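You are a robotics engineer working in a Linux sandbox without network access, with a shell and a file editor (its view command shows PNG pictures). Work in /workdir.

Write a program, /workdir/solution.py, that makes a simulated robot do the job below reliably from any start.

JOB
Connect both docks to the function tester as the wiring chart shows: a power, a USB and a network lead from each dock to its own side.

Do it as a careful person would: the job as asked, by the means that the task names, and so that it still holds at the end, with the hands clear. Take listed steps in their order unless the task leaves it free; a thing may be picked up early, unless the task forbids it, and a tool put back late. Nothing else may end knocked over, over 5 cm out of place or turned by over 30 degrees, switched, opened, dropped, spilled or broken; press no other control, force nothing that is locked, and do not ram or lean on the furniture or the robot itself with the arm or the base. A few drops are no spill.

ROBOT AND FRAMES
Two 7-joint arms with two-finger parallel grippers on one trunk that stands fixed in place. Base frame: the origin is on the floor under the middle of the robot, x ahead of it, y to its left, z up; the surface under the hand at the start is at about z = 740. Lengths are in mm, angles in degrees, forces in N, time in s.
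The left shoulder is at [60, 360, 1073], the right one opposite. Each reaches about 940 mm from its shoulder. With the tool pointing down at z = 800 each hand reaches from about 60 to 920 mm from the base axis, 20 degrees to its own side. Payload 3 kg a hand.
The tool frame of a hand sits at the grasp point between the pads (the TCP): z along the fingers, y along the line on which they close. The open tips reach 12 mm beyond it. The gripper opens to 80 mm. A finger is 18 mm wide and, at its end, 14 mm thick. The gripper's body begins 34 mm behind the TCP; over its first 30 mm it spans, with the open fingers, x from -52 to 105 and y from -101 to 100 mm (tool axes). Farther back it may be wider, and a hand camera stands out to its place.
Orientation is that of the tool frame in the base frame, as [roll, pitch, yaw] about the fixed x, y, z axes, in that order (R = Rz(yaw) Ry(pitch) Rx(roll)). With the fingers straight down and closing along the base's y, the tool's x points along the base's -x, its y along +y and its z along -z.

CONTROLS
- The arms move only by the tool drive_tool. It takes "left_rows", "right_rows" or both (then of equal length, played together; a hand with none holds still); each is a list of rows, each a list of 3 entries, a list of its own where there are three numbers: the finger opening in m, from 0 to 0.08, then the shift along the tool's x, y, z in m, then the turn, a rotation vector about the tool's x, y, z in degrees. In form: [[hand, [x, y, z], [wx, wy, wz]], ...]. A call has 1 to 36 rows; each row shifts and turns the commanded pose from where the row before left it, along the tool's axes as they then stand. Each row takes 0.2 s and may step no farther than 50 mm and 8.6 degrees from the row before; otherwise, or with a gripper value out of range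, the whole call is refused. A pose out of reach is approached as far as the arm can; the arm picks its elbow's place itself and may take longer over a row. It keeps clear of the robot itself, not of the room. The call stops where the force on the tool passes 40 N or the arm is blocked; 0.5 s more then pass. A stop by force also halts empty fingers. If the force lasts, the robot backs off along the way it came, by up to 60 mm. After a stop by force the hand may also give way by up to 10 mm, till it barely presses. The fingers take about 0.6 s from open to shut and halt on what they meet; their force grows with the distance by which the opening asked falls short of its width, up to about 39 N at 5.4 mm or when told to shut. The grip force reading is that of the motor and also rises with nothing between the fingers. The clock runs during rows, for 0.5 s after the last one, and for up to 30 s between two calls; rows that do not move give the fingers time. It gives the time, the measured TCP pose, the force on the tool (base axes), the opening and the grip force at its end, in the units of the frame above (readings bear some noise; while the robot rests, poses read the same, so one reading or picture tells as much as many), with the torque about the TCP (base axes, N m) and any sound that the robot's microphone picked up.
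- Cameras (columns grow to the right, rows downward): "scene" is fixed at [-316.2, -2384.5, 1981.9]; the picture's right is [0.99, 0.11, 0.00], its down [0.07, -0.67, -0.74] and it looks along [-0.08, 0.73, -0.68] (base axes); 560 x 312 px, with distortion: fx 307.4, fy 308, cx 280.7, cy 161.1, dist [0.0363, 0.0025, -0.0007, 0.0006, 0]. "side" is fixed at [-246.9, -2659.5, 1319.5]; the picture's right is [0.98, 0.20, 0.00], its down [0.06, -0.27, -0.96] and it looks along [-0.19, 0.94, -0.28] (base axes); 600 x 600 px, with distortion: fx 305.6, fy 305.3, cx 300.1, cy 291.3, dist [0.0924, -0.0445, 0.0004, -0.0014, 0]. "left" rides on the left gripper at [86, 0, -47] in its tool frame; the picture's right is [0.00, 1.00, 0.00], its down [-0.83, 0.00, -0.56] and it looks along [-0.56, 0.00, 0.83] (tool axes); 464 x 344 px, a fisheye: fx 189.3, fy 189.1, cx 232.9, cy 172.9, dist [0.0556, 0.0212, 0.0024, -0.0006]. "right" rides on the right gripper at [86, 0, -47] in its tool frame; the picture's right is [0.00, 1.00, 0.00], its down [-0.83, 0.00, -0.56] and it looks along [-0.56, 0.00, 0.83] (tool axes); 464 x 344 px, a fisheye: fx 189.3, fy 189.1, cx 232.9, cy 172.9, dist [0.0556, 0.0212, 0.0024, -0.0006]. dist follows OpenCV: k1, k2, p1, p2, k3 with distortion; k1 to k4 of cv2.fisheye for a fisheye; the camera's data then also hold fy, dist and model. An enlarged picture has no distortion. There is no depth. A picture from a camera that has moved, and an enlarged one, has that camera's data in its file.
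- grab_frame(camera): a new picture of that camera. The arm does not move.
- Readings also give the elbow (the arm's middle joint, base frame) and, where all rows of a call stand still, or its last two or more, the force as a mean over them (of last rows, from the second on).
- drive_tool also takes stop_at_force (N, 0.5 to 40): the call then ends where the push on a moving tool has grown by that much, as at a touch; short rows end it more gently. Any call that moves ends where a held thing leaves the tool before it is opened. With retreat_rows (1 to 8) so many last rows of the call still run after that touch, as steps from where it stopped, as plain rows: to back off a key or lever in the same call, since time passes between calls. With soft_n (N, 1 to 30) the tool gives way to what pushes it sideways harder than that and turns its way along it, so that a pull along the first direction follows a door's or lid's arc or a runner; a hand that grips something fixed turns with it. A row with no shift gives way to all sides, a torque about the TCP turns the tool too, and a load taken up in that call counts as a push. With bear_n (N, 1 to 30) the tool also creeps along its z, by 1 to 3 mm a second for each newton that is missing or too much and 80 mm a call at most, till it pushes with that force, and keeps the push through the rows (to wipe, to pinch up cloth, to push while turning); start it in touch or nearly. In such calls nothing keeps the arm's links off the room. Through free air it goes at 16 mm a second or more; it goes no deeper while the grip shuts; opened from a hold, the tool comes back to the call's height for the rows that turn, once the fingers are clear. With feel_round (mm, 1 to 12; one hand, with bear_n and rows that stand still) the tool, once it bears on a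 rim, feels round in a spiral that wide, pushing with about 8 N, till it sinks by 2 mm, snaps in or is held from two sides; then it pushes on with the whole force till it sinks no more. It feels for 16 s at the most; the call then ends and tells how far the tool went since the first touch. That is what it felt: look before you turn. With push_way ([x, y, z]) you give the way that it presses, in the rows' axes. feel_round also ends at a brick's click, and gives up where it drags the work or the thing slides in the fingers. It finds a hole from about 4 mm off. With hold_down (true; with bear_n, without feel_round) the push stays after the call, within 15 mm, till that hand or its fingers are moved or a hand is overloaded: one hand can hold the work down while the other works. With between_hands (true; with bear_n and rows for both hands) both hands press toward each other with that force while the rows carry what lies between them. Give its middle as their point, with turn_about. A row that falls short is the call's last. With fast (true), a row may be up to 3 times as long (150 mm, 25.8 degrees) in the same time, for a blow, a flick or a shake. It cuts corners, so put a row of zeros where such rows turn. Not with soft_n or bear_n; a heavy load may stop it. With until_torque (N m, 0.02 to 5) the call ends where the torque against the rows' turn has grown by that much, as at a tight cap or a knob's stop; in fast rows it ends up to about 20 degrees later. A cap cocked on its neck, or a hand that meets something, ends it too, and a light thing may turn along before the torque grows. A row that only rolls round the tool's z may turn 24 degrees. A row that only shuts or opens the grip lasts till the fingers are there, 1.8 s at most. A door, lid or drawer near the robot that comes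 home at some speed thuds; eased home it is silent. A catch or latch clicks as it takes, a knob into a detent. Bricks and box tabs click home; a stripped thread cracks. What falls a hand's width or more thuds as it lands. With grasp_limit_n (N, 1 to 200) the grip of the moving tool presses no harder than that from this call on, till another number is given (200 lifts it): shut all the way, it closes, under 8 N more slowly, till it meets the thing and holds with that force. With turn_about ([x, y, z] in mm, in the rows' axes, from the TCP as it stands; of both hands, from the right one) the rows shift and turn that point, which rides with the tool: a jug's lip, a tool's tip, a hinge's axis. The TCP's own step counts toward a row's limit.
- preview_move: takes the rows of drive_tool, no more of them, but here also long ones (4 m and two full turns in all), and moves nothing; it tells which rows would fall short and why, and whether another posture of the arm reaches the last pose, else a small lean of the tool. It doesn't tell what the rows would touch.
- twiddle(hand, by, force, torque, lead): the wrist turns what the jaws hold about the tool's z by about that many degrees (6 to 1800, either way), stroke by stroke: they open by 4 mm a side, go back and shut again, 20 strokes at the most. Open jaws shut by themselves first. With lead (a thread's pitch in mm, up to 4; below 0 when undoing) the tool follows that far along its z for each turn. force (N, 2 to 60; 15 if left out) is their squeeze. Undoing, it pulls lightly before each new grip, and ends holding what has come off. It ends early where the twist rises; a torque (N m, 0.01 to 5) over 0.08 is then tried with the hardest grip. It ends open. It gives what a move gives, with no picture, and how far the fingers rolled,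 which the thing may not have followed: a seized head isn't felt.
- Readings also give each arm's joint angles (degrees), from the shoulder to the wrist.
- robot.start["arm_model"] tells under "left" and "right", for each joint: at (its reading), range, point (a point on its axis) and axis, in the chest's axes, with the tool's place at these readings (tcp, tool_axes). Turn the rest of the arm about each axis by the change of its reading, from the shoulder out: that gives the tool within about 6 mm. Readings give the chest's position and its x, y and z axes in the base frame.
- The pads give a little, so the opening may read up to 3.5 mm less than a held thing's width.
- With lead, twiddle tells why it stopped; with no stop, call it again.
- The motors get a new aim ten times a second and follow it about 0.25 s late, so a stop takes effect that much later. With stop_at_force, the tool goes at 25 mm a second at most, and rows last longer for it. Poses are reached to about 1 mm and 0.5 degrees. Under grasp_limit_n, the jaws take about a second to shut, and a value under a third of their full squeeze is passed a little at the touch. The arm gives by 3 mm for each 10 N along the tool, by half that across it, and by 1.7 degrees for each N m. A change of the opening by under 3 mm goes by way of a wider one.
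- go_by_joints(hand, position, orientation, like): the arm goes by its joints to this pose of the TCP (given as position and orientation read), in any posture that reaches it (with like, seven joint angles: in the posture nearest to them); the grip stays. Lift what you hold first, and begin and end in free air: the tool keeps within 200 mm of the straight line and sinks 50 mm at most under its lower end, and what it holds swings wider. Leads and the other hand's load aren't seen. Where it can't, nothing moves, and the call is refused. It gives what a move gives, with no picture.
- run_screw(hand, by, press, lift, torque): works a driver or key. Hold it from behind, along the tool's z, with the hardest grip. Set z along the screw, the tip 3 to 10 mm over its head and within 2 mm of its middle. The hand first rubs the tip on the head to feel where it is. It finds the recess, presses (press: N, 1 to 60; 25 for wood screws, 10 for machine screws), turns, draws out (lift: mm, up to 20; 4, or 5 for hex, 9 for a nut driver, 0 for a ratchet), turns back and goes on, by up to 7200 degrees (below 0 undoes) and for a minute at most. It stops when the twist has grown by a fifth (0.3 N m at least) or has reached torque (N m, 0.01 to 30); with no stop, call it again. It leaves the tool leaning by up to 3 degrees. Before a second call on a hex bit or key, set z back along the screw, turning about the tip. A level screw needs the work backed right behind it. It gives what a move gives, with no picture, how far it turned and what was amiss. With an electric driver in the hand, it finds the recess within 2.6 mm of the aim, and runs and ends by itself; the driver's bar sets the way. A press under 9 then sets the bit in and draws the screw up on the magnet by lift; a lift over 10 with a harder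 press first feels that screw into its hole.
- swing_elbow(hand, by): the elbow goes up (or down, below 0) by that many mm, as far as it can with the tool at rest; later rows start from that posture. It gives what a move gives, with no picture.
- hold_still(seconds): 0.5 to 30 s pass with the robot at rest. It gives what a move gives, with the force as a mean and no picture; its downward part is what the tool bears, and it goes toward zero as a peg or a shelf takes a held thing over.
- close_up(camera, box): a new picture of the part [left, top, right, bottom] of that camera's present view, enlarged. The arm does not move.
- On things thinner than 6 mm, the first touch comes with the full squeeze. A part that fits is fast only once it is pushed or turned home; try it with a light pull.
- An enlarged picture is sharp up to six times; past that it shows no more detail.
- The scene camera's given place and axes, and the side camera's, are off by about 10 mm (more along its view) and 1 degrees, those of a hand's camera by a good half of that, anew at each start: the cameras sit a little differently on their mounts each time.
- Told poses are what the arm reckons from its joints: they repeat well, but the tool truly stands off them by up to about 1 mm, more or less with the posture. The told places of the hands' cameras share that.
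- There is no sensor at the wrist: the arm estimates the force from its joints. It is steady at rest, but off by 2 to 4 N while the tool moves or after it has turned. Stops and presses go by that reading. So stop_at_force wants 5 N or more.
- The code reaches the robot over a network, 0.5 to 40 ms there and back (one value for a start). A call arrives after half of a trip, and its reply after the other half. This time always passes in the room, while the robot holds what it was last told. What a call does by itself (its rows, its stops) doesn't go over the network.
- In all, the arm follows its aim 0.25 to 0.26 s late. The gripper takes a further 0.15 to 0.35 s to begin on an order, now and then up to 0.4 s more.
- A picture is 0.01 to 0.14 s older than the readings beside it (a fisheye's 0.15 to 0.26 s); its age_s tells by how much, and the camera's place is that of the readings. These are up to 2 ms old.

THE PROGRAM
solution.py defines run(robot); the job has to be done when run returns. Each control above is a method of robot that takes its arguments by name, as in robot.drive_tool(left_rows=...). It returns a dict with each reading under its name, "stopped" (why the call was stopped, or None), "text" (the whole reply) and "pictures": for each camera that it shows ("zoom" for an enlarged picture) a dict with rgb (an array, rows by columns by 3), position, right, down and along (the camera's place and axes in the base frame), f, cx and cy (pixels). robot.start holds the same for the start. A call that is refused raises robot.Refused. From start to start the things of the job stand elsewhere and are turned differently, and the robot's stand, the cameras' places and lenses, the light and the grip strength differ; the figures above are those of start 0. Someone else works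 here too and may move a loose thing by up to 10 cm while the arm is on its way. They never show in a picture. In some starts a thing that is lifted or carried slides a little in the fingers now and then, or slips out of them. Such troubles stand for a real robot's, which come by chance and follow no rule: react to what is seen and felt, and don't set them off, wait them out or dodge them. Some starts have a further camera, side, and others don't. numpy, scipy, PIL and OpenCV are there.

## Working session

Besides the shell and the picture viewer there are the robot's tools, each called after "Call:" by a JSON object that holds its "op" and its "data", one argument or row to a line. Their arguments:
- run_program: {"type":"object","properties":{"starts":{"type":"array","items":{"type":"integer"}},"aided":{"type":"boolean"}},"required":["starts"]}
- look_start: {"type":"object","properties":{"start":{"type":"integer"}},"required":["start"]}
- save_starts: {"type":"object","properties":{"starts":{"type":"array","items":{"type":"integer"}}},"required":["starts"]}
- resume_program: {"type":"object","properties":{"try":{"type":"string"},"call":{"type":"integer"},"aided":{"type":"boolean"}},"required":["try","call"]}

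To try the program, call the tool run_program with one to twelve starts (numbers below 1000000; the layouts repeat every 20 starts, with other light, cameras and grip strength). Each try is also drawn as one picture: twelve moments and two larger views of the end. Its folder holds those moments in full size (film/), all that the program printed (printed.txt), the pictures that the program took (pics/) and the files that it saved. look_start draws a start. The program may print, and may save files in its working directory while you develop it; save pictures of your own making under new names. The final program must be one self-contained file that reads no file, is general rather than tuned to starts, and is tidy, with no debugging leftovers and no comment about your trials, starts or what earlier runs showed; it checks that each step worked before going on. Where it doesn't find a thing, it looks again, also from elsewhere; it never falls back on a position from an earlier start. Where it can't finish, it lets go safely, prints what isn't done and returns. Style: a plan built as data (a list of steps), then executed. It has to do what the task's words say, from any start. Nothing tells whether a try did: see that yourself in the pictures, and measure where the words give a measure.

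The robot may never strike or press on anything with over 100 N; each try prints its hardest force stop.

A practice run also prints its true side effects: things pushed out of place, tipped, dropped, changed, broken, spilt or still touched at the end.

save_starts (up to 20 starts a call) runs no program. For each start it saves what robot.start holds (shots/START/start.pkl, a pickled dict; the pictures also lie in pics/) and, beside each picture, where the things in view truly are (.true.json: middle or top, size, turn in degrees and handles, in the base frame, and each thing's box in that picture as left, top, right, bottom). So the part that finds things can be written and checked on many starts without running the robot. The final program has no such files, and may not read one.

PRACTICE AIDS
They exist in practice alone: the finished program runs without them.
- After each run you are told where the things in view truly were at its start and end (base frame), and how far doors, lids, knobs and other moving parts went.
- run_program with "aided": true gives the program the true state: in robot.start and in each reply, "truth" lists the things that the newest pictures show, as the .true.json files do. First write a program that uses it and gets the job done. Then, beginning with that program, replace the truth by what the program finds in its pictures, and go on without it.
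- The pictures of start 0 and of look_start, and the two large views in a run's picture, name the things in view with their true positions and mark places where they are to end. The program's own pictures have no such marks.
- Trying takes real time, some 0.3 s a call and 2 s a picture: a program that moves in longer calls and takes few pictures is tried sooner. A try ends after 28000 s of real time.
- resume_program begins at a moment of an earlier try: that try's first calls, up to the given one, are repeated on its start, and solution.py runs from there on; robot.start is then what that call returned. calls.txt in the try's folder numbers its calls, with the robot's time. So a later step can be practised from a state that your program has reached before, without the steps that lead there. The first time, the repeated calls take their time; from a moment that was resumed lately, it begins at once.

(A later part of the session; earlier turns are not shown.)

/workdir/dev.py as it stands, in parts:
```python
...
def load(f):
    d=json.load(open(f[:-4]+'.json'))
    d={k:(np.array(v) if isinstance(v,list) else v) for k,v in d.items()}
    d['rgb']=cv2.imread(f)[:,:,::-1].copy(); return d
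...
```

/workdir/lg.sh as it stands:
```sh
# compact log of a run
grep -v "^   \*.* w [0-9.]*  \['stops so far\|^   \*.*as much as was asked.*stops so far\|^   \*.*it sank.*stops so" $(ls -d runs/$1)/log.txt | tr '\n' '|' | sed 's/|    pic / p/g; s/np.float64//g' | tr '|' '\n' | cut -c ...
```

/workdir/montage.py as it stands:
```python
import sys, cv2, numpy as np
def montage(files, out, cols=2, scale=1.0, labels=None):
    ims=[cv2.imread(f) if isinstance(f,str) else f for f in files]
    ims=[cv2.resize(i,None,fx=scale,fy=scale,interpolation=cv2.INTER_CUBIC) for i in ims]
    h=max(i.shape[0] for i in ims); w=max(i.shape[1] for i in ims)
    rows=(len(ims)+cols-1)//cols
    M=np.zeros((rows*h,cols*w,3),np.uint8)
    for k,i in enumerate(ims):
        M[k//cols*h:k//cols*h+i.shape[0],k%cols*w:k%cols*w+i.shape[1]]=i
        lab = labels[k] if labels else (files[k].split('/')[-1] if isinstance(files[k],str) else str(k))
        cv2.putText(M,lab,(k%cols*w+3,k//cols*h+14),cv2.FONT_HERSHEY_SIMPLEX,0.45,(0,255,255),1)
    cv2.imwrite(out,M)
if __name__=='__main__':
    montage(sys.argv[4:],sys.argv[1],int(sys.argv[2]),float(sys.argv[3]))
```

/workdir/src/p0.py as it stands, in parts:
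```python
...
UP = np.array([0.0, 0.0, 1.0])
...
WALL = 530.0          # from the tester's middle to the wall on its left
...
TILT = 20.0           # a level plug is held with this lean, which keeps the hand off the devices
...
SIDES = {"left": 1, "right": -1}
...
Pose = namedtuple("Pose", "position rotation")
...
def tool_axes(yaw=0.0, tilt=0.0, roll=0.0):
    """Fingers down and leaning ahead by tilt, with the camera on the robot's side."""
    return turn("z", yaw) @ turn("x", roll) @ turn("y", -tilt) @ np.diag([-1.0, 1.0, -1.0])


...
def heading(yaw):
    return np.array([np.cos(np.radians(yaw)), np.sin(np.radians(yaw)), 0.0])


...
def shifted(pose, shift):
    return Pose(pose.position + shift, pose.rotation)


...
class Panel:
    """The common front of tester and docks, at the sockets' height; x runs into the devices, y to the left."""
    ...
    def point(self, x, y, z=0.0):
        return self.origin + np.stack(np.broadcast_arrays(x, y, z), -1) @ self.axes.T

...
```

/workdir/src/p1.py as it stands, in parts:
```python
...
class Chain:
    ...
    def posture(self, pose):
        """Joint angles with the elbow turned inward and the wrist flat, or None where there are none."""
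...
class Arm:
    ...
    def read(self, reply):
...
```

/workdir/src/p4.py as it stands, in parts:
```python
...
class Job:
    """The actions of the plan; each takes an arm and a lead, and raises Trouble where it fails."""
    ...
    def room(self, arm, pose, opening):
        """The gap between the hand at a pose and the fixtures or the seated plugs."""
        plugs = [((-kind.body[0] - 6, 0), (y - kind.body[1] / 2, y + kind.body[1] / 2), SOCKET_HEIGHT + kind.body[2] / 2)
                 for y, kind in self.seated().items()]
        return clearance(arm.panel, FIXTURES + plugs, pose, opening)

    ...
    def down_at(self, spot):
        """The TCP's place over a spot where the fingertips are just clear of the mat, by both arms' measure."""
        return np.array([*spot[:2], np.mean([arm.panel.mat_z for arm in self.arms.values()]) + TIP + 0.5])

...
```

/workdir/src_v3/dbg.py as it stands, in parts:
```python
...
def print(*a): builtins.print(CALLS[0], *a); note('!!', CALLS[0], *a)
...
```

Call:
{"op": "run_program", "data": {
  "starts": [16,14,6,18,7,8,9,12]
}}

```text
start 16: the program ran to its end; ended at 1050 s after 714 calls; force stops 0; side effects: none; picture: runs/019_start16/film.png
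truly, at the start (base frame, mm): power lead middle [524.0, 63.0, 744.0]; power plug middle [613.0, 111.0, 746.0], turned -76.0 degrees; power plug middle [628.0, 61.0, 746.0], turned -79.0 degrees; usb lead middle [609.0, 341.0, 742.0]; usb plug middle [704.0, 380.0, 744.0], turned -83.0 degrees; usb plug middle [711.0, 328.0, 744.0], turned -83.0 degrees; network lead middle [509.0, 159.0, 743.0]; network plug middle [599.0, 212.0, 747.0], turned -74.0 degrees; network plug middle [614.0, 163.0, 747.0], turned -74.0 degrees; power lead middle [537.0, -121.0, 743.0]; power plug middle [640.0, -116.0, 746.0], turned -102.0 degrees; power plug middle [630.0, -167.0, 746.0], turned -102.0 degrees; usb lead middle [503.0, 11.0, 743.0]; usb plug middle [604.0, -7.0, 744.0], turned -115.0 degrees; usb plug middle [582.0, -54.0, 744.0], turned -115.0 degrees; network lead middle [430.0, -226.0, 743.0]
truly, at the end (base frame, mm): power lead middle [571.0, 143.0, 763.0]; power plug middle [666.0, 194.0, 776.0], turned -89.0 degrees; power plug middle [666.0, 114.0, 776.0], turned -90.0 degrees; usb lead middle [572.0, 157.0, 774.0]; usb plug middle [666.0, 230.0, 776.0], turned -90.0 degrees; usb plug middle [666.0, 78.0, 776.0], turned -90.0 degrees; network lead middle [588.0, 154.0, 760.0]; network plug middle [669.0, 266.0, 776.0], turned -90.0 degrees; network plug middle [669.0, 42.0, 776.0], turned -90.0 degrees; power lead middle [569.0, -134.0, 759.0]; power plug middle [666.0, -94.0, 776.0], turned -90.0 degrees; power plug middle [666.0, -174.0, 776.0], turned -90.0 degrees; usb lead middle [573.0, -136.0, 763.0]; usb plug middle [666.0, -59.0, 777.0], turned -87.0 degrees; usb plug middle [666.0, -210.0, 776.0], turned -90.0 degrees; network lead middle [586.0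, -134.0, 768.0]
714 All six leads are plugged in.

start 14: the program ran to its end; ended at 2396 s after 1521 calls; force stops 1, the hardest at 40 N; side effects: none; picture: runs/019_start14/film.png
truly, at the start (base frame, mm): power lead middle [371.0, 56.0, 744.0]; power plug middle [469.0, 97.0, 746.0], turned -81.0 degrees; power plug middle [470.0, 46.0, 746.0], turned -79.0 degrees; usb lead middle [278.0, 232.0, 742.0]; usb plug middle [358.0, 297.0, 744.0], turned -66.0 degrees; usb plug middle [379.0, 250.0, 744.0], turned -66.0 degrees; network lead middle [288.0, 148.0, 743.0]; network plug middle [389.0, 176.0, 747.0], turned -89.0 degrees; network plug middle [390.0, 124.0, 747.0], turned -89.0 degrees; power lead middle [373.0, -149.0, 743.0]; power plug middle [472.0, -121.0, 746.0], turned -89.0 degrees; power plug middle [473.0, -173.0, 746.0], turned -89.0 degrees; usb lead middle [346.0, -7.0, 743.0]; usb plug middle [449.0, -10.0, 745.0], turned -105.0 degrees; usb plug middle [434.0, -60.0, 744.0], turned -106.0 degrees; network lead middle [482.0, -281.0, 743.0]
truly, at the end (base frame, mm): power lead middle [419.0, 157.0, 759.0]; power plug middle [516.0, 194.0, 776.0], turned -90.0 degrees; power plug middle [516.0, 114.0, 776.0], turned -90.0 degrees; usb lead middle [423.0, 155.0, 764.0]; usb plug middle [516.0, 230.0, 776.0], turned -90.0 degrees; usb plug middle [516.0, 78.0, 776.0], turned -90.0 degrees; network lead middle [436.0, 155.0, 763.0]; network plug middle [519.0, 266.0, 776.0], turned -90.0 degrees; network plug middle [519.0, 42.0, 776.0], turned -90.0 degrees; power lead middle [426.0, -146.0, 771.0]; power plug middle [516.0, -94.0, 776.0], turned -90.0 degrees; power plug middle [516.0, -174.0, 776.0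], turned -90.0 degrees; usb lead middle [424.0, -137.0, 759.0]; usb plug middle [515.0, -59.0, 775.0], turned -88.0 degrees; usb plug middle [516.0, -210.0, 776.0], turned -90.0 degrees; network lead middle [369.0, -112.0, 754.0]
464 connect left USB lead: the left arm was stopped on its way
487 connect left USB lead: the left arm was stopped on its way
810 connect right network lead: the plug is no longer where it was
822 connect right network lead: the plug is no longer where it was
838 connect right network lead: the plug is no longer where it was
867 connect right network lead: the lead is caught
885 connect right network lead: the plug is no longer where it was
900 connect right network lead: the plug is no longer where it was
954 connect right network lead: the right network lead cannot be gripped safely
966 connect right network lead: the right network lead cannot be gripped safely
978 connect right network lead: the right network lead cannot be gripped safely
990 connect right network lead: the right network lead cannot be gripped safely
1002 connect right network lead: the right network lead cannot be gripped safely
1014 connect right network lead: the right network lead cannot be gripped safely
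1104 inspect right: the fingers shut to 25.9 mm instead of 15 mm
1261 inspect right: the plug did not snap in
1398 inspect right: the plug did not snap in
1478 inspect right: the plug did not snap in
1501 inspect right: no way was found to plug it in
1521 Not done: the right network lead is not plugged in; inspect right

start 6: the program ran to its end; ended at 1158 s after 756 calls; force stops 0; side effects: none; picture: runs/019_start6/film.png
truly, at the start (base frame, mm): power lead middle [385.0, 56.0, 744.0]; power plug middle [484.0, 86.0, 746.0], turned -88.0 degrees; power plug middle [484.0, 34.0, 746.0], turned -90.0 degrees; usb lead middle [376.0, 302.0, 742.0]; usb plug middle [475.0, 332.0, 744.0], turned -88.0 degrees; usb plug middle [477.0, 280.0, 744.0], turned -88.0 degrees; network lead middle [366.0, 210.0, 743.0]; network plug middle [464.0, 173.0, 747.0], turned -125.0 degrees; network plug middle [435.0, 131.0, 747.0], turned -125.0 degrees; power lead middle [338.0, -207.0, 744.0]; power plug middle [409.0, -132.0, 746.0], turned -58.0 degrees; power plug middle [438.0, -175.0, 746.0], turned -58.0 degrees; usb lead middle [306.0, 29.0, 742.0]; usb plug middle [406.0, 58.0, 744.0], turned -90.0 degrees; usb plug middle [406.0, 5.0, 744.0], turned -89.0 degrees; network lead middle [327.0, -203.0, 745.0]
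truly, at the end (base frame, mm): power lead middle [419.0, 153.0, 759.0]; power plug middle [516.0, 194.0, 776.0], turned -90.0 degrees; power plug middle [516.0, 114.0, 776.0], turned -90.0 degrees; usb lead middle [423.0, 156.0, 761.0]; usb plug middle [516.0, 230.0, 775.0], turned -90.0 degrees; usb plug middle [516.0, 78.0, 776.0], turned -90.0 degrees; network lead middle [436.0, 154.0, 766.0]; network plug middle [519.0, 266.0, 776.0], turned -90.0 degrees; network plug middle [519.0, 42.0, 776.0], turned -90.0 degrees; power lead middle [419.0, -132.0, 759.0]; power plug middle [516.0, -94.0, 776.0], turned -90.0 degrees; power plug middle [516.0, -174.0, 776.0], turned -90.0 degrees; usb lead middle [423.0, -134.0, 764.0]; usb plug middle [516.0, -58.0, 776.0], turned -90.0 degrees; usb plug middle [516.0, -210.0, 776.0], turned -90.0 degrees; network lead middle [437.0, -133.0, 763.0]
756 All six leads are plugged in.

start 18: the program ran to its end; ended at 1351 s after 888 calls; force stops 0; side effects: none; picture: runs/019_start18/film.png
truly, at the start (base frame, mm): power lead middle [365.0, 69.0, 743.0]; power plug middle [468.0, 78.0, 746.0], turned -100.0 degrees; power plug middle [459.0, 27.0, 746.0], turned -100.0 degrees; usb lead middle [302.0, 311.0, 742.0]; usb plug middle [405.0, 308.0, 744.0], turned -106.0 degrees; usb plug middle [390.0, 258.0, 744.0], turned -106.0 degrees; network lead middle [290.0, 151.0, 743.0]; network plug middle [391.0, 182.0, 747.0], turned -88.0 degrees; network plug middle [393.0, 130.0, 747.0], turned -88.0 degrees; power lead middle [304.0, -93.0, 743.0]; power plug middle [406.0, -111.0, 746.0], turned -115.0 degrees; power plug middle [384.0, -158.0, 746.0], turned -115.0 degrees; usb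 lead middle [395.0, -6.0, 742.0]; usb plug middle [495.0, -29.0, 744.0], turned -118.0 degrees; usb plug middle [471.0, -75.0, 744.0], turned -118.0 degrees; network lead middle [467.0, -347.0, 743.0]
truly, at the end (base frame, mm): power lead middle [419.0, 154.0, 760.0]; power plug middle [516.0, 194.0, 776.0], turned -90.0 degrees; power plug middle [516.0, 114.0, 776.0], turned -90.0 degrees; usb lead middle [423.0, 154.0, 763.0]; usb plug middle [516.0, 230.0, 776.0], turned -90.0 degrees; usb plug middle [516.0, 78.0, 776.0], turned -90.0 degrees; network lead middle [438.0, 154.0, 759.0]; network plug middle [519.0, 266.0, 776.0], turned -90.0 degrees; network plug middle [519.0, 42.0, 776.0], turned -90.0 degrees; power lead middle [418.0, -133.0, 760.0]; power plug middle [516.0, -94.0, 776.0], turned -90.0 degrees; power plug middle [516.0, -174.0, 776.0], turned -90.0 degrees; usb lead middle [424.0, -134.0, 759.0]; usb plug middle [516.0, -58.0, 776.0], turned -90.0 degrees; usb plug middle [516.0, -210.0, 776.0], turned -90.0 degrees; network lead middle [441.0, -138.0, 774.0]
888 All six leads are plugged in.

start 7: the program ran to its end; ended at 1258 s after 833 calls; force stops 0; side effects: none; picture: runs/019_start7/film.png
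truly, at the start (base frame, mm): power lead middle [347.0, 84.0, 743.0]; power plug middle [450.0, 93.0, 746.0], turned -99.0 degrees; power plug middle [442.0, 42.0, 746.0], turned -99.0 degrees; usb lead middle [346.0, 277.0, 742.0]; usb plug middle [447.0, 300.0, 744.0], turned -92.0 degrees; usb plug middle [445.0, 248.0, 744.0], turned -92.0 degrees; network lead middle [345.0, 141.0, 745.0]; network plug middle [434.0, 202.0, 747.0], turned -68.0 degrees; network plug middle [447.0, 150.0, 747.0], turned -67.0 degrees; power lead middle [370.0, -202.0, 743.0]; power plug middle [455.0, -142.0, 746.0], turned -70.0 degrees; power plug middle [472.0, -192.0, 746.0], turned -66.0 degrees; usb lead middle [329.0, -10.0, 742.0]; usb plug middle [432.0, -9.0, 744.0], turned -104.0 degrees; usb plug middle [419.0, -59.0, 744.0], turned -104.0 degrees; network lead middle [303.0, -264.0, 744.0]
truly, at the end (base frame, mm): power lead middle [419.0, 155.0, 759.0]; power plug middle [516.0, 194.0, 776.0], turned -90.0 degrees; power plug middle [516.0, 114.0, 776.0], turned -90.0 degrees; usb lead middle [423.0, 153.0, 763.0]; usb plug middle [516.0, 230.0, 776.0], turned -90.0 degrees; usb plug middle [516.0, 78.0, 776.0], turned -90.0 degrees; network lead middle [438.0, 154.0, 759.0]; network plug middle [519.0, 266.0, 776.0], turned -90.0 degrees; network plug middle [519.0, 42.0, 776.0], turned -90.0 degrees; power lead middle [419.0, -135.0, 758.0]; power plug middle [516.0, -94.0, 776.0], turned -89.0 degrees; power plug middle [516.0, -174.0, 776.0], turned -90.0 degrees; usb lead middle [423.0, -135.0, 764.0]; usb plug middle [516.0, -59.0, 776.0], turned -88.0 degrees; usb plug middle [516.0, -210.0, 776.0], turned -90.0 degrees; network lead middle [436.0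, -134.0, 764.0]
833 All six leads are plugged in.

start 8: the program ran to its end; ended at 952 s after 633 calls; force stops 0; side effects: none; picture: runs/019_start8/film.png
truly, at the start (base frame, mm): power lead middle [538.0, 125.0, 743.0]; power plug middle [630.0, 172.0, 746.0], turned -78.0 degrees; power plug middle [641.0, 121.0, 746.0], turned -77.0 degrees; usb lead middle [423.0, 355.0, 742.0]; usb plug middle [521.0, 387.0, 744.0], turned -87.0 degrees; usb plug middle [524.0, 335.0, 744.0], turned -87.0 degrees; network lead middle [499.0, 220.0, 743.0]; network plug middle [591.0, 271.0, 747.0], turned -75.0 degrees; network plug middle [604.0, 221.0, 747.0], turned -75.0 degrees; power lead middle [503.0, -16.0, 743.0]; power plug middle [606.0, -8.0, 746.0], turned -100.0 degrees; power plug middle [597.0, -59.0, 746.0], turned -100.0 degrees; usb lead middle [472.0, 78.0, 744.0]; usb plug middle [575.0, 84.0, 745.0], turned -104.0 degrees; usb plug middle [564.0, 32.0, 744.0], turned -100.0 degrees; network lead middle [494.0, -201.0, 743.0]
truly, at the end (base frame, mm): power lead middle [568.0, 256.0, 758.0]; power plug middle [666.0, 294.0, 775.0], turned -90.0 degrees; power plug middle [666.0, 214.0, 775.0], turned -90.0 degrees; usb lead middle [573.0, 254.0, 763.0]; usb plug middle [666.0, 330.0, 776.0], turned -90.0 degrees; usb plug middle [666.0, 178.0, 776.0], turned -90.0 degrees; network lead middle [588.0, 255.0, 759.0]; network plug middle [669.0, 366.0, 776.0], turned -90.0 degrees; network plug middle [669.0, 142.0, 776.0], turned -90.0 degrees; power lead middle [569.0, -33.0, 758.0]; power plug middle [666.0, 6.0, 776.0], turned -90.0 degrees; power plug middle [666.0, -74.0, 776.0], turned -90.0 degrees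; usb lead middle [573.0, -34.0, 765.0]; usb plug middle [666.0, 42.0, 776.0], turned -90.0 degrees; usb plug middle [666.0, -109.0, 776.0], turned -90.0 degrees; network lead middle [586.0, -33.0, 765.0]
633 All six leads are plugged in.

start 9: the program ran to its end; ended at 889 s after 614 calls; force stops 0; side effects: none; picture: runs/019_start9/film.png
truly, at the start (base frame, mm): power lead middle [403.0, 28.0, 744.0]; power plug middle [494.0, 76.0, 746.0], turned -78.0 degrees; power plug middle [506.0, 24.0, 746.0], turned -76.0 degrees; usb lead middle [452.0, 338.0, 742.0]; usb plug middle [550.0, 307.0, 744.0], turned -122.0 degrees; usb plug middle [522.0, 263.0, 744.0], turned -122.0 degrees; network lead middle [488.0, 132.0, 743.0]; network plug middle [579.0, 185.0, 747.0], turned -74.0 degrees; network plug middle [593.0, 135.0, 747.0], turned -74.0 degrees; power lead middle [480.0, -153.0, 743.0]; power plug middle [583.0, -163.0, 746.0], turned -110.0 degrees; power plug middle [565.0, -212.0, 746.0], turned -110.0 degrees; usb lead middle [444.0, -4.0, 742.0]; usb plug middle [545.0, -24.0, 744.0], turned -117.0 degrees; usb plug middle [521.0, -71.0, 744.0], turned -116.0 degrees; network lead middle [493.0, -313.0, 743.0]
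truly, at the end (base frame, mm): power lead middle [519.0, 154.0, 760.0]; power plug middle [616.0, 194.0, 776.0], turned -90.0 degrees; power plug middle [616.0, 114.0, 776.0], turned -90.0 degrees; usb lead middle [523.0, 154.0, 763.0]; usb plug middle [616.0, 230.0, 776.0], turned -90.0 degrees; usb plug middle [616.0, 78.0, 776.0], turned -90.0 degrees; network lead middle [538.0, 153.0, 758.0]; network plug middle [619.0, 266.0, 775.0], turned -91.0 degrees; network plug middle [619.0, 42.0, 776.0], turned -90.0 degrees; power lead middle [518.0, -133.0, 760.0]; power plug middle [616.0, -94.0, 776.0], turned -90.0 degrees; power plug middle [616.0, -174.0, 776.0], turned -90.0 degrees; usb lead middle [524.0, -134.0, 759.0]; usb plug middle [616.0, -58.0, 776.0], turned -90.0 degrees; usb plug middle [616.0, -210.0, 776.0], turned -90.0 degrees; network lead middle [536.0, -134.0, 766.0]
614 All six leads are plugged in.

start 12: the program ran to its end; ended at 1413 s after 1006 calls; force stops 0; side effects: none; picture: runs/019_start12/film.png
truly, at the start (base frame, mm): power lead middle [502.0, 99.0, 743.0]; power plug middle [608.0, 104.0, 746.0], turned -111.0 degrees; power plug middle [589.0, 55.0, 746.0], turned -111.0 degrees; usb lead middle [530.0, 325.0, 742.0]; usb plug middle [631.0, 304.0, 744.0], turned -117.0 degrees; usb plug middle [608.0, 257.0, 744.0], turned -117.0 degrees; network lead middle [431.0, 156.0, 743.0]; network plug middle [531.0, 189.0, 747.0], turned -86.0 degrees; network plug middle [534.0, 137.0, 747.0], turned -86.0 degrees; power lead middle [479.0, -172.0, 745.0]; power plug middle [573.0, -127.0, 746.0], turned -77.0 degrees; power plug middle [581.0, -178.0, 746.0], turned -78.0 degrees; usb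 lead middle [531.0, 0.0, 742.0]; usb plug middle [633.0, 7.0, 744.0], turned -101.0 degrees; usb plug middle [623.0, -44.0, 744.0], turned -101.0 degrees; network lead middle [513.0, -207.0, 759.0]
truly, at the end (base frame, mm): power lead middle [570.0, 142.0, 760.0]; power plug middle [666.0, 194.0, 776.0], turned -90.0 degrees; power plug middle [666.0, 114.0, 776.0], turned -90.0 degrees; usb lead middle [562.0, 205.0, 751.0]; usb plug middle [666.0, 230.0, 776.0], turned -90.0 degrees; usb plug middle [628.0, 244.0, 744.0], turned -35.0 degrees; network lead middle [586.0, 151.0, 768.0]; network plug middle [669.0, 266.0, 776.0], turned -90.0 degrees; network plug middle [669.0, 42.0, 776.0], turned -90.0 degrees; power lead middle [589.0, -104.0, 763.0]; power plug middle [666.0, -94.0, 776.0], turned -90.0 degrees; power plug middle [666.0, -173.0, 776.0], turned -91.0 degrees; usb lead middle [591.0, 13.0, 760.0]; usb plug middle [666.0, -58.0, 775.0], turned -90.0 degrees; usb plug middle [666.0, 78.0, 776.0], turned -89.0 degrees; network lead middle [588.0, -133.0, 769.0]
288 connect right network lead: the right network lead cannot be gripped safely
300 connect right network lead: the right network lead cannot be gripped safely
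464 inspect right: the plug is no longer where it was
492 inspect right: the plug is no longer where it was
520 inspect right: the plug is no longer where it was
548 inspect right: the plug is no longer where it was
576 inspect right: the plug is no longer where it was
890 inspect right: the plug is no longer where it was
918 inspect right: the plug is no longer where it was
946 inspect right: the plug is no longer where it was
974 inspect right: the plug is no longer where it was
1002 inspect right: the plug is no longer where it was
1006 Not done: the right USB lead is not plugged in; inspect right; inspect right
```

```bash
cd /workdir; cat > lh.sh <<'E'
sh lg.sh $1 ${2:-130} | grep -v "held:\|push:\|feel:\|^stock\|^calib" | sed 's/ lead//; s/np.int64//g; s/\.0\([],:]\)/\1/g; s/\[-*[0-9. -]*\] True \[.*\]/ok/' | tr '\n' '|' | sed 's/|  grasp:/ G/g; s/|  bear://g; s/|  lay down at/ L/g' | tr '|' '\n'
E
sh lh.sh 019_start12 | head -64
```

```text
    pic 11 p14 p19 p24 p29 p33 p37 p41
upper {'right network': ['right power lead']}
order ['right power', 'right USB lead', 'right network lead', 'left power lead', 'left USB lead', 'left network lead'] 4.44 p
== right power [-104, -184] (-99,-189 12° 1.40) (-106,-138 12° 1.40) p122
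 plug (-107,-138 13° 0.98) -> -104.0 0.0 G cost 0.0 open 24 yaw 13 z -0.4 width 11.2 p132 p134 p136 ok p147 p151
== right power [-184] (-96,-188 0° 1.40) p155
 plug (-96,-188 3° 0.99) -> -184.0 0.7 G cost 0.7 open 24 yaw 3 z 4.2 width 11.2 p166 p168 p170 ok p182 p186
== right USB [-68, -220] (-55,-55 -12° 1.39) (-47,-4 -12° 1.39) p190
  move right network (-74,-256 -50° 0.97) by 4.0 at 52.0 G cost 3.5 open 16 yaw -47 z 1.8 width 2.6 L (-90,-310 -20° 0.97) p210 p214
== right USB [-68, -220] (-55,-55 -12° 1.39) (-46,-4 -12° 1.40) p219
 plug (-55,-55 -11° 0.92) -> -220.0 0.0 G cost 0.0 open 29 yaw -11 z -0.8 width 16.1 p230 p232 p234 ok p245 p249
== right USB [-68] (-44,-13 48° 1.40) p254
 plug (-43,-14 46° 0.94) -> -68.0 3.0 G cost 3.0 open 39 yaw 22 z -0.6 width 16.1 p264 p266 p268 ok p280 p284
== right network [-32, -256] (-95,-311 -30° 1.40) (-76,-240 -48° 1.40) p288
 plug (-77,-239 -48° 0.99) -> -32.0 None
!! 288 connect right network: the right network lead cannot be gripped safely p292 p296
== right network [-32, -256] (-94,-312 -30° 1.40) (-76,-240 -48° 1.40) p300
 plug (-77,-239 -48° 0.99) -> -32.0 None
!! 300 connect right network: the right network lead cannot be gripped safely p304 p308
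== right network [-32, -256] (-95,-311 -30° 1.40) (-76,-240 -48° 1.40) p312
 plug (-77,-239 -48° 0.99) -> -32.0 None
  move right network (-77,-239 -48° 0.99) by 15.0 at 4.0 G cost 9.0 open 66 yaw 12 z 2.7 width 14.3 L (-110,-240 12° 0.99)
   * 322 r [ 565.9 -230.8  810.9] F [0.7 0.  0.6] w 15.6  ['heard: pop'] p331 p335
== right network [-32, -256] (-105,-299 -48° 1.40) (-90,-247 -12° 1.35) p339
  move left USB (-41,-223 -9° 0.97) by 17.0 at 4.0 G cost 1.0 open 29 yaw 3 z 1.2 width 16.1 L (-121,-40 3° 0.97) p359 p363
== right network [-32, -256] (-104,-300 -48° 1.40) (-91,-245 -6° 1.36) p366
 plug (-91,-246 -9° 0.98) -> -32.0 0.0 G cost 0.0 open 27 yaw -9 z -0.2 width 14.3 p377 p379 p381 ok p392 p396
== right network [-256] (-107,-281 -78° 1.40) p399
 plug (-107,-281 -76° 0.99) -> -256.0 0.5 G cost 0.5 open 30 yaw -84 z 0.0 width 14.3 p413 p415 p417 ok p430 p434
inspect {-104: (-0.5), -68: (-0.5), -32: (-0.5), -184: (-0.5), -220: None, -256: (-0.5)} p448 p452 p456 p460
== right USB [-220] (41,-295 168° 1.28) p464
!! 464 inspect right: the plug is no longer where it was p468 p472
inspect {-104: (-0.5), -68: (-0.25), -32: (-0.25), -184: (-0.5), -256: (-0.5)} p476 p480 p484 p488
== right USB [-220] (40,-294 168° 1.29) p492
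!! 492 inspect right: the plug is no longer where it was p496 p500
inspect {-104: (-0.75), -68: (-0.5), -32: (-0.5), -184: (-0.25), -256: (-0.25)} p504 p508 p512 p516
== right USB [-220] (40,-294 168° 1.28) p520
!! 520 inspect right: the plug is no longer where it was p524 p528
inspect {-104: (-0.5), -68: (-0.25), -32: (-0.25), -184: (-0.5), -256: (-0.5)} p532 p536 p540 p544
== right USB [-220] (41,-295 168° 1.28) p548
!! 548 inspect right: the plug is no longer where it was p552 p556
inspect {-104: (-0.75), -68: (-0.5), -32: (-0.5), -184: (-0.5), -256: (-0.5)} p560 p564 p568 p572
== right USB [-220] (41,-295 168° 1.28) p576
!! 576 inspect right: the plug is no longer where it was p585 p589
== left power [104, 184] (-89,45 -24° 1.40) (-70,94 -18° 1.40) p593
  move left network (-151,179 4° 0.99) by 15.0 at 4.0 G cost 0.0 open 27 yaw 4 z 0.5 width 14.0 L (-200,240 4° 0.99) p611 p615
== left power [104, 184] (-89,45 -24° 1.40) (-70,94 -18° 1.40) p619
  move left network (-148,128 -4° 0.99) by 15.0 at 4.0 G cost 0.9 open 23 yaw -4 z 1.7 width 14.0 L (-200,190 -4° 0.99) p638 p642
== left power [104, 184] (-90,45 -24° 1.40) (-71,93 -24° 1.40) p646
 plug (-72,94 -23° 0.99) -> 184.0 0.0 G cost 0.0 open 24 yaw -23 z -0.6 width 11.2 p656 p658 p660 ok p672 p676
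== left power [104] (-85,48 -48° 1.40) p681
 plug (-85,49 -49° 0.99) -> 104.0 0.0 G cost 0.0 open 24 yaw -49 z -0.5 width 11.4 p692 p694 p696 ok p707 p711
== left USB [68, 220] (-121,-44 24° 1.36) (-46,293 -24° 1.36) p715
 plug (-47,293 -26° 0.90) -> 220.0 0.0 G cost 0.0 open 29 yaw -26 z 0.0 width 16.1 p726 p728 p730 ok p741 p745
== left USB [68] (-121,-44 24° 1.36) p750
 plug (-121,-42 21° 0.96) -> 68.0 0.8 G cost 0.8 open 25 yaw 21 z -0.3 width 16.6 p761 p763 p765 ok p777 p781
== left network [32, 256] (-200,190 0° 1.40) (-198,240 12° 1.40) p785
 plug (-200,190 -1° 0.99) -> 32.0 0.0 G cost 0.0 open 27 yaw -1 z -0.8 width 14.3 p796 p798 p800 ok p812 p816
== left network [256] (-190,232 72° 1.40) p819
 plug (-191,232 72° 0.99) -> 256.0 0.0 G cost 0.0 open 27 yaw 72 z -0.3 width 14.3 p834 p836 p838 ok p850 p854
inspect {104: (-1.25), 68: (-1.0), 32: (-1.0), 184: (-0.5), 220: (-0.5), 256: (-0.5)} p866 p870
inspect {-104: (-0.75), -68: (-0.5), -32: (-0.5), -184: (-0.75), -256: (-0.5)} p874 p878 p882 p886
== right USB [-220] (40,-294 168° 1.28) p890
!! 890 inspect right: the plug is no longer where it was p894 p898
```

```bash
cd /workdir && sh lh.sh 019_start14 220 | head -92
```

```text
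    pic 11 p16 p21 p27 p35 p40 p44 p48
unhook right USB Crossing(mine=(17), theirs=(21), on_top=np.True_) p127
  move right USB (-79,-20 -15° 0.89) by 17.0 at 4.0 G cost 0.0 open 29 yaw -15 z 0.3 width 16.4 L (-119,58 10° 1.39) p145 p149
== right USB [-68, -220] (-119,57 12° 1.40) (-94,-69 -18° 1.39)
upper {'right USB': ['left power lead']}
order ['left network', 'left power lead', 'left USB lead', 'right power lead', 'right USB lead', 'right network lead'] 4.69 p156 p160
== left network [32, 256] (-141,114 0° 1.40) (-141,166 0° 1.40) p165
  move left power (-60,35 11° 0.98) by 12.0 at 4.0 G cost 0.0 open 24 yaw 11 z -0.2 width 11.5 L (-110,-20 11° 0.98) p184 p188
== left network [32, 256] (-142,114 0° 1.40) (-142,166 0° 1.40) p193
  move left power (-105,-20 -17° 0.99) by 12.0 at 4.0 G cost 0.0 open 24 yaw -17 z 0.4 width 11.5 L (-110,-20 -17° 0.99) p212 p216
== left network [32, 256] (-143,114 0° 1.40) (-144,166 0° 1.40) p221
  move left power (-110,-19 -18° 0.99) by 12.0 at 4.0 G cost 0.0 open 24 yaw -18 z 0.6 width 11.5 L (-110,-20 -18° 0.99) p240 p244
== left network [32, 256] (-142,114 0° 1.40) (-142,166 0° 1.40) p249
  move left power (-110,-20 -19° 0.99) by 12.0 at 4.0 G cost 0.0 open 24 yaw -19 z 0.4 width 11.2 L (-110,-20 -19° 0.99) p269 p273
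== left network [32, 256] (-141,114 0° 1.40) (-141,166 0° 1.40) p278
  move left power (-110,-20 -21° 0.99) by 12.0 at 4.0 G cost 0.0 open 24 yaw -21 z 0.2 width 11.2 L (-110,-20 -20° 0.99) p297 p301
== left network [32, 256] (-142,114 0° 1.40) (-142,166 0° 1.40) p305
 plug (-142,166 1° 0.99) -> 256.0 0.0 G cost 0.0 open 27 yaw 1 z -0.5 width 14.3 p317 p319 p321 ok p334 p338
== left network [32] (-130,119 -60° 1.40) p342
 plug (-130,121 -59° 0.99) -> 32.0 0.0 G cost 0.0 open 27 yaw -59 z -0.2 width 14.3 p359 p361 p363 ok p374 p378
== left power [104, 184] (-109,-21 -24° 1.40) (-62,85 6° 1.28) p382
 plug (-62,86 7° 0.98) -> 184.0 0.0 G cost 0.0 open 24 yaw 7 z -0.5 width 11.5 p393 p395 p397 ok p411 p415
== left power [104] (-101,-15 -54° 1.40) p420
 plug (-102,-15 -55° 0.99) -> 104.0 0.0 G cost 0.0 open 24 yaw -55 z -0.7 width 11.5 p433 p435 p437 ok p449 p453
== left USB [68, 220] (-149,240 24° 1.39) (-171,287 24° 1.39) p456
 plug (-150,239 25° 0.99) -> 68.0 0.0
  refused hop [375.17 248.37 891.02] [375.17 248.37 810.29] [ 27.    0.3 -16.3 164.6 -78.4   9.4 112.4] [ 96.54  28.02 -78.08 167.06 -58.84 -14.85 107.5 ]
   * 464 l [375.1 247.9 825.5] F [-1.  -0.1 -1. ] w 29.4  ['left hand out of reach, approached as far as the arm can: row 2 (row 2: joint 7 at its end (1 is at the shoulder); short by 7.0 mm']
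!! 464 connect left USB: the left arm was stopped on its way p472 p476
== left USB [68, 220] (-148,240 24° 1.39) (-171,287 24° 1.39) p479
 plug (-150,240 24° 0.98) -> 68.0 0.3
  refused hop [375.26 248.51 891.02] [375.26 248.51 810.29] [ 25.8   0.5 -15.4 164.6 -79.    9.  112.9] [ 96.48  28.14 -78.09 167.05 -58.96 -15.   107.49]
   * 487 l [375.8 248.7 825.3] F [ 0.3 -0.8  0.5] w 25.5  ['left hand out of reach, approached as far as the arm can: row 2 (row 2: joint 7 at its end (1 is at the shoulder); short by 7.0 mm']
!! 487 connect left USB: the left arm was stopped on its way p494 p498
== left USB [68, 220] (-149,240 24° 1.39) (-171,287 24° 1.39) p501
 plug (-150,240 25° 0.98) -> 68.0 None
  move left USB (-150,240 25° 0.98) by 4.0 at 33.0 G cost 2.2 open 16 yaw 23 z 0.7 width 3.1 L (-190,90 20° 0.98) p528 p532
== left USB [68, 220] (-185,76 -12° 1.35) (-170,282 42° 1.38) p536
 plug (-187,77 -14° 0.94) -> 68.0 0.1 G cost 0.1 open 29 yaw -14 z -0.6 width 16.4 p547 p549 p551 ok p563 p567
== left USB [220] (-165,280 78° 1.34) p570
 plug (-166,279 81° 0.96) -> 220.0 0.0 G cost 0.0 open 29 yaw 81 z -0.7 width 16.1 p594 p596 p598 ok p611 p615
inspect {32: (-0.5), 104: (-0.5), 68: (-0.5), 256: (-0.5), 184: (-0.75), 220: (-0.5)} p623 p627
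== right power [-104, -184] (-56,-183 0° 1.40) (-57,-131 0° 1.40) p631
 plug (-58,-131 1° 0.98) -> -104.0 0.0 G cost 0.0 open 24 yaw 1 z -0.6 width 11.5 p643 p645 p647 ok p660 p664
== right power [-184] (-55,-183 -6° 1.40) p668
 plug (-56,-182 -5° 0.98) -> -184.0 0.0 G cost 0.0 open 24 yaw -5 z 0.3 width 11.2 p682 p684 p686 ok p698 p702
== right USB [-68, -220] (-94,-69 -18° 1.39) (-119,58 12° 1.40) p706
 plug (-95,-70 -20° 0.92) -> -220.0 0.0 G cost 0.0 open 29 yaw -20 z -0.6 width 16.1 p718 p720 p722 ok p735 p739
== right USB [-68] (-113,37 78° 1.40) p744
 plug (-113,37 80° 0.91) -> -68.0 0.0 G cost 0.0 open 29 yaw 80 z -0.6 width 16.1 p757 p759 p761 ok p773 p777
== right network [-32, -256] (24,-368 -30° 1.39) (46,-321 -30° 1.36) p781
  move right network (22,-367 -33° 0.99) by 15.0 at 4.0 G cost 1.8 open 31 yaw -45 z 0.5 width 14.3 L (-110,-250 -20° 0.99) p802 p806
== right network [-32, -256] (-105,-283 -132° 1.16) (-14,-250 -18° 1.17) p810
!! 810 connect right network: the plug is no longer where it was p814 p818
== right network [-32, -256] (-114,-278 -138° 1.19) (-128,-198 -156° 1.29) p822
!! 822 connect right network: the plug is no longer where it was p826 p830
== right network [-32, -256] (-110,-289 -126° 1.10) (-15,-181 -24° 1.32) p834
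 plug (-13,-151 66° 0.90) -> -32.0 None p838
!! 838 connect right network: the plug is no longer where it was p842 p846 p850 p854
== right network [-32, -256] (-51,-223 -114° 1.24) (-14,-115 30° 1.27) p857
 plug (-17,-105 -106° 0.89) -> -32.0 None p860
 plug (-48,-203 -131° 0.99) -> -256.0 None
  move right network (-48,-203 -131° 0.99) by 15.0 at 4.0 G cost 6.1 open 73 yaw -11 z 1.9 width 13.6 L (-140,-220 89° 0.99)
!! 867 connect right network: the lead is caught
   * 873 r [ 470.5 -188.9  891. ] F [ 0.2  0.5 -0.7] w 21.7  ['heard: pop'] p877
   * 879 r [ 418.8 -268.5 1007.9] F [ 0.5 -0.2 -0.4] w 21.7  ['heard: thud'] p881
== right network [-32, -256] (-84,-179 -120° 1.12) (-18,-121 0° 1.33) p885
!! 885 connect right network: the plug is no longer where it was p889 p893
== right network [-32, -256] (-87,-169 -174° 1.09) (-18,-163 0° 1.29) p897
 plug (-12,-151 -21° 0.88) -> -32.0 None p900
!! 900 connect right network: the plug is no longer where it was p904 p908
== right network [-32, -256] (-104,-204 -30° 1.40) (-44,-141 -150° 1.40) p912
 plug (-49,-137 -136° 0.93) -> -32.0 None p915
 plug (-105,-206 -33° 0.98) -> -256.0 1.8 G cost 1.8 open 20 yaw -33 z 3.2 width 14.3 p930 p932 p934 ok p946 p950
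== right network [-32] (-46,-144 -138° 1.40) p954
 plug (-51,-140 -125° 0.90) -> -32.0 None
!! 954 connect right network: the right network lead cannot be gripped safely p958 p962
== right network [-32] (-46,-144 -138° 1.40) p966
 plug (-51,-141 -125° 0.90) -> -32.0 None
!! 966 connect right network: the right network lead cannot be gripped safely p970 p974
== right network [-32] (-46,-144 -138° 1.40) p978
 plug (-51,-140 -125° 0.90) -> -32.0 None
!! 978 connect right network: the right network lead cannot be gripped safely p982 p986
== right network [-32] (-46,-144 -138° 1.40) p990
 plug (-51,-140 -125° 0.90) -> -32.0 None
!! 990 connect right network: the right network lead cannot be gripped safely p994 p998
== right network [-32] (-46,-144 -138° 1.40) p1002
 plug (-50,-141 -125° 0.90) -> -32.0 None
!! 1002 connect right network: the right network lead cannot be gripped safely p1006 p1010
== right network [-32] (-46,-144 -138° 1.40) p1014
 plug (-51,-140 -125° 0.90) -> -32.0 None
!! 1014 connect right network: the right network lead cannot be gripped safely p1017 p1021
```

```bash
cd /workdir && python3 pics.py 019_start12 4 0.65 114 118 151 186 190 214 284 288 && cp v/a.png v/a1.png && python3 pics.py 019_start14 4 0.65 145 184 777 806 && python3 -c "
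import cv2,numpy as np
a,b=cv2.imread('v/a1.png'),cv2.imread('v/a.png'); w=min(a.shape[1],b.shape[1]); cv2.imwrite('v/a.png',np.vstack([a[:,:w],b[:,:w]]))"
```

```text
(no output)
```

View /workdir/v/a.png

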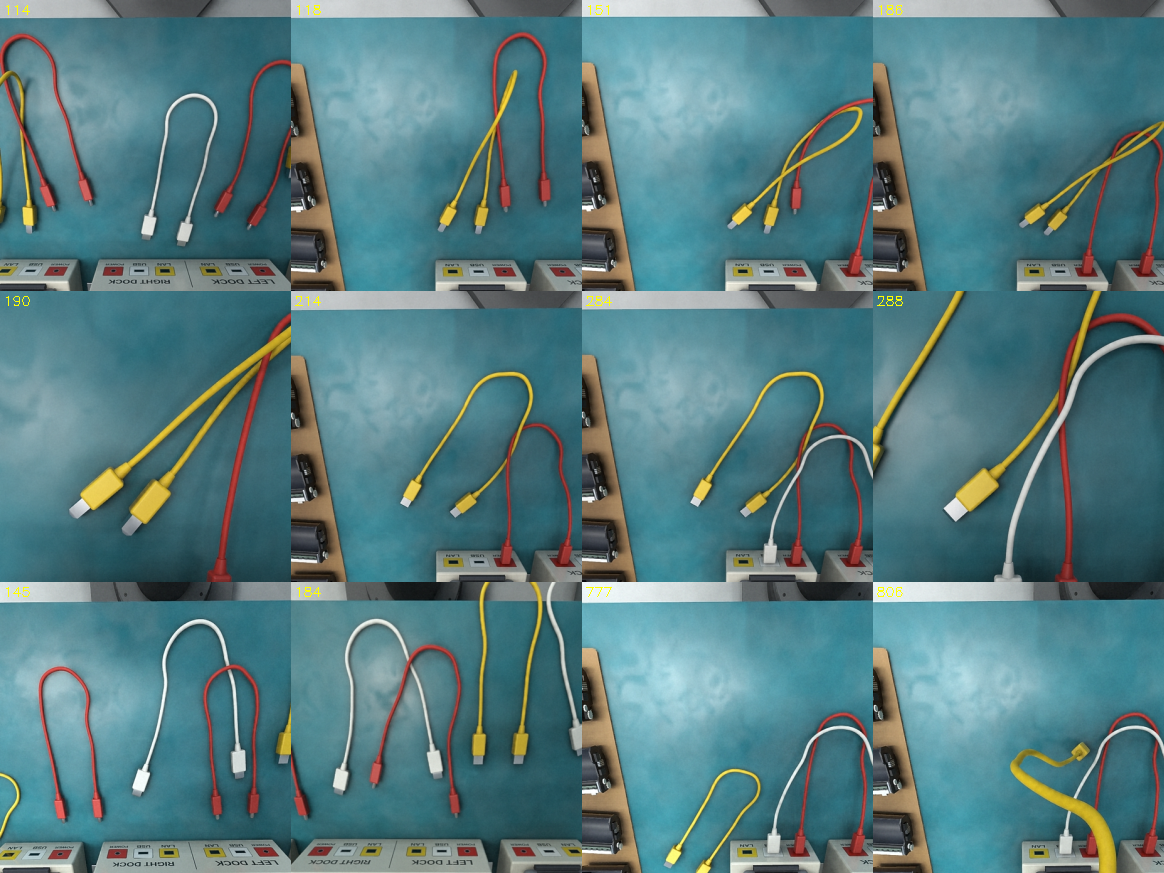

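```bash
cd /workdir && cat > t21.py <<'E'
from t16 import *
from multiprocessing import Pool
class R: start=pickle.load(open('shots/0/start.pkl','rb'))
def cell(a):
    hand,px,py,x,y,yaw=a
    job=Job(R); arm=job.arms[hand]; P=Panel(px,py,775.6,0); job.panel=P
    for m in job.arms.values(): m.panel=P
    arm.chain.elbow_room=py+WALL-125 if arm.side>0 else 520
    g=Pose(job.down_at(P.point(x,arm.side*y)-4*heading(arm.side*yaw)),tool_axes(arm.side*yaw,TILT))
    q=[arm.chain.posture(shifted(g,h*UP)) for h in (0,55,135)]
    if job.room(arm,g,29)<2.5: return 'c'
    if any(v is None for v in q[:2]): return 'x'
    if q[2] is None: return 'h'
    return 'j' if abs(np.diff(q,axis=0)).max()>35 else '.'
if __name__=='__main__':
  with Pool(8) as pool:
    for hand in SIDES:
      for px,py in ((529,10),(529,110),(579,10),(679,10),(679,110)):
        row=[]
        for ys,xs in (((26,80),(-200,-170,-150)),((124,200),(-150,-110,-85)),((270,324),(-165,-140,-120))):
            for x in xs:
                row.append('/'.join(''.join(pool.map(cell,[(hand,px,py,x,y,w) for w in (-75,-40,0,40,75)])) for y in ys))
            row.append('|')
        print(hand[0],px,'%3d'%py,' '.join(row))
E
nproc; time python3 t21.py
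```

```text
2
l 529  10 jjhh./jxhhh j.h../jjhhh j.j../j.hh. | jxhhh/xxxjh jjhh./jjjjh cjh.c/cjjjc | xxxxh/xxxxx xxxjh/xxxhh xjxjh/xxxhh |
l 529 110 jxhhh/hxxhh jxhhh/jxhjh jxhhh/jxhjh | jxxjh/jxxhh jjjjh/jjxhh cjjjc/cjxhc | jxxxx/.xxxx .hxhj/jjxxj jjxhj/jjxhj |
l 579  10 j.j../j.hh. j..../j.h.. ...../j.j.. | jjhh./xjjjh ..j../.jhh. c...c/cjj.c | xjxjh/xxxhh xjjhh/xxxhh .jjhh/.xjhh |
l 679  10 ...../..... ...../..... ...../..... | ...../..... ...../..... c...c/c...c | .jjj./.x.j. .j.../.x... .x.../.x... |
l 679 110 j.j../jjh.. ...../..j.. ...../..... | ...../.j... ...../..... c...c/c...c | .j.j./...j. ...../..... ...../..... |
r 529  10 jjh../jjhhh j.j../j.hh. j..../j.hh. | jjhhh/jxhjh j.hh./jjhjh c.j.c/cjhjc | hxxhh/cxxxh jxxjh/cxxhh jjxjh/cjxhh |
r 529 110 ...../.j... ...../..... ...../..... | j..../j.hh. ...../j.h.. c...c/c.j.c | jxhjh/cxxjh jxhjh/cxxjh jjhjh/cjjjh |
r 579  10 j..../j.hh. ...../j.h.. ...../j.j.. | j.hh./jjhjh j.j../jjhh. c...c/c.j.c | jjxjh/cjxhh jjjjh/cjxhh jjjhh/cjjhh |
r 679  10 ...../..... ...../..... ...../..... | ...../..... ...../..... c...c/c...c | .jj../cj.j. ...../c.... ...../c.... |
r 679 110 ...../..... ...../..... ...../..... | ...../..... ...../..... c...c/c...c | ...../c.j.. ...../c.... ...../c.... |
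real	0m12.625s
user	0m23.172s
sys	0m0.261s
```

```bash
cd /workdir && cat > t22.py <<'E'
from t16 import *
class R: start=pickle.load(open('shots/0/start.pkl','rb'))
job=Job(R)
for h in SIDES:
    c=job.arms[h].chain; print(h,c.low,c.high)
print(job.arms['left'].chain.points.round(), job.arms['left'].chain.tcp)
# where plugs were really picked up for plugging, near the robot
import re
for run in sorted(glob.glob('runs/01[789]_*')):
    L=open(run+'/log.txt').read(); cal=re.findall(r'calibrated \d+ \[(.*)\]',L); px,py=np.array(cal[0].split(),float)[6:8]
    for m in re.finditer(r' plug \((-?\d+),(-?\d+) (-?\d+)° [\d.]+\) -> (-?[\d.]+) (\S+)',L):
        x,y,w,s=map(float,m.groups()[:4])
        d=np.hypot(px+x-60,abs(py+y)-360)
        if d<375: print('%s(%d,%d,%d d%d %s)'%('l' if s>0 else 'r',px+x,py+y,w,d,m.group(5)),end=' ')
E
python3 t22.py
```

```text
left [-164.  -99. -164.    6. -164.  -33. -209.] [164.  99. 164. 174. 164. 179. 119.]
right [-164.  -99. -164.    6. -164.  -33. -209.] [164.  99. 164. 174. 164. 179. 119.]
[[  60.  360. 1073.]
 [  60.  360. 1073.]
 [   1.  374. 1383.]
 [  77.  347. 1399.]
 [ 416.  232. 1238.]
 [ 416.  232. 1238.]
 [ 500.  204. 1131.]] [ 499.7  204.3 1030.9]
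r(374,-175,-61 d364 1.7) l(385,191,11 d366 24.1) l(391,204,72 d366 10.2) l(394,199,67 d371 38.5) l(394,199,66 d371 37.1) l(394,199,66 d371 36.3) l(394,199,67 d371 35.6) l(395,199,67 d372 20.2) l(394,199,68 d371 2.2) l(406,249,64 d363 18.2) l(406,249,66 d363 19.7) l(406,249,66 d363 20.5) l(406,248,66 d364 21.3) l(406,248,66 d364 21.7) l(406,248,66 d364 21.3) l(406,248,66 d364 21.2) l(358,297,25 d305 None) l(358,297,24 d305 None) r(390,-204,-77 d365 0.0) l(395,310,1 d339 1.5) l(400,353,72 d340 0.0) l(325,160,15 d332 0.0) r(399,-270,-76 d350 0.0) l(381,246,27 d340 0.0) l(380,246,27 d339 0.3) l(381,246,27 d340 None) l(364,289,81 d312 0.0) r(328,-148,-12 d341 0.0) l(389,258,-17 d344 None) l(410,295,67 d356 0.0) r(406,-274,-76 d356 0.5) l(387,176,1 d374 0.0) l(379,249,25 d337 0.0) l(379,250,24 d337 0.3) l(379,250,25 d337 None) l(363,289,81 d311 0.0) r(328,-150,-13 d341 0.0) l(389,257,-16 d345 None) l(410,294,68 d356 0.0) l(338,113,-67 d371 0.2) r(402,-271,-73 d353 0.0) 
```

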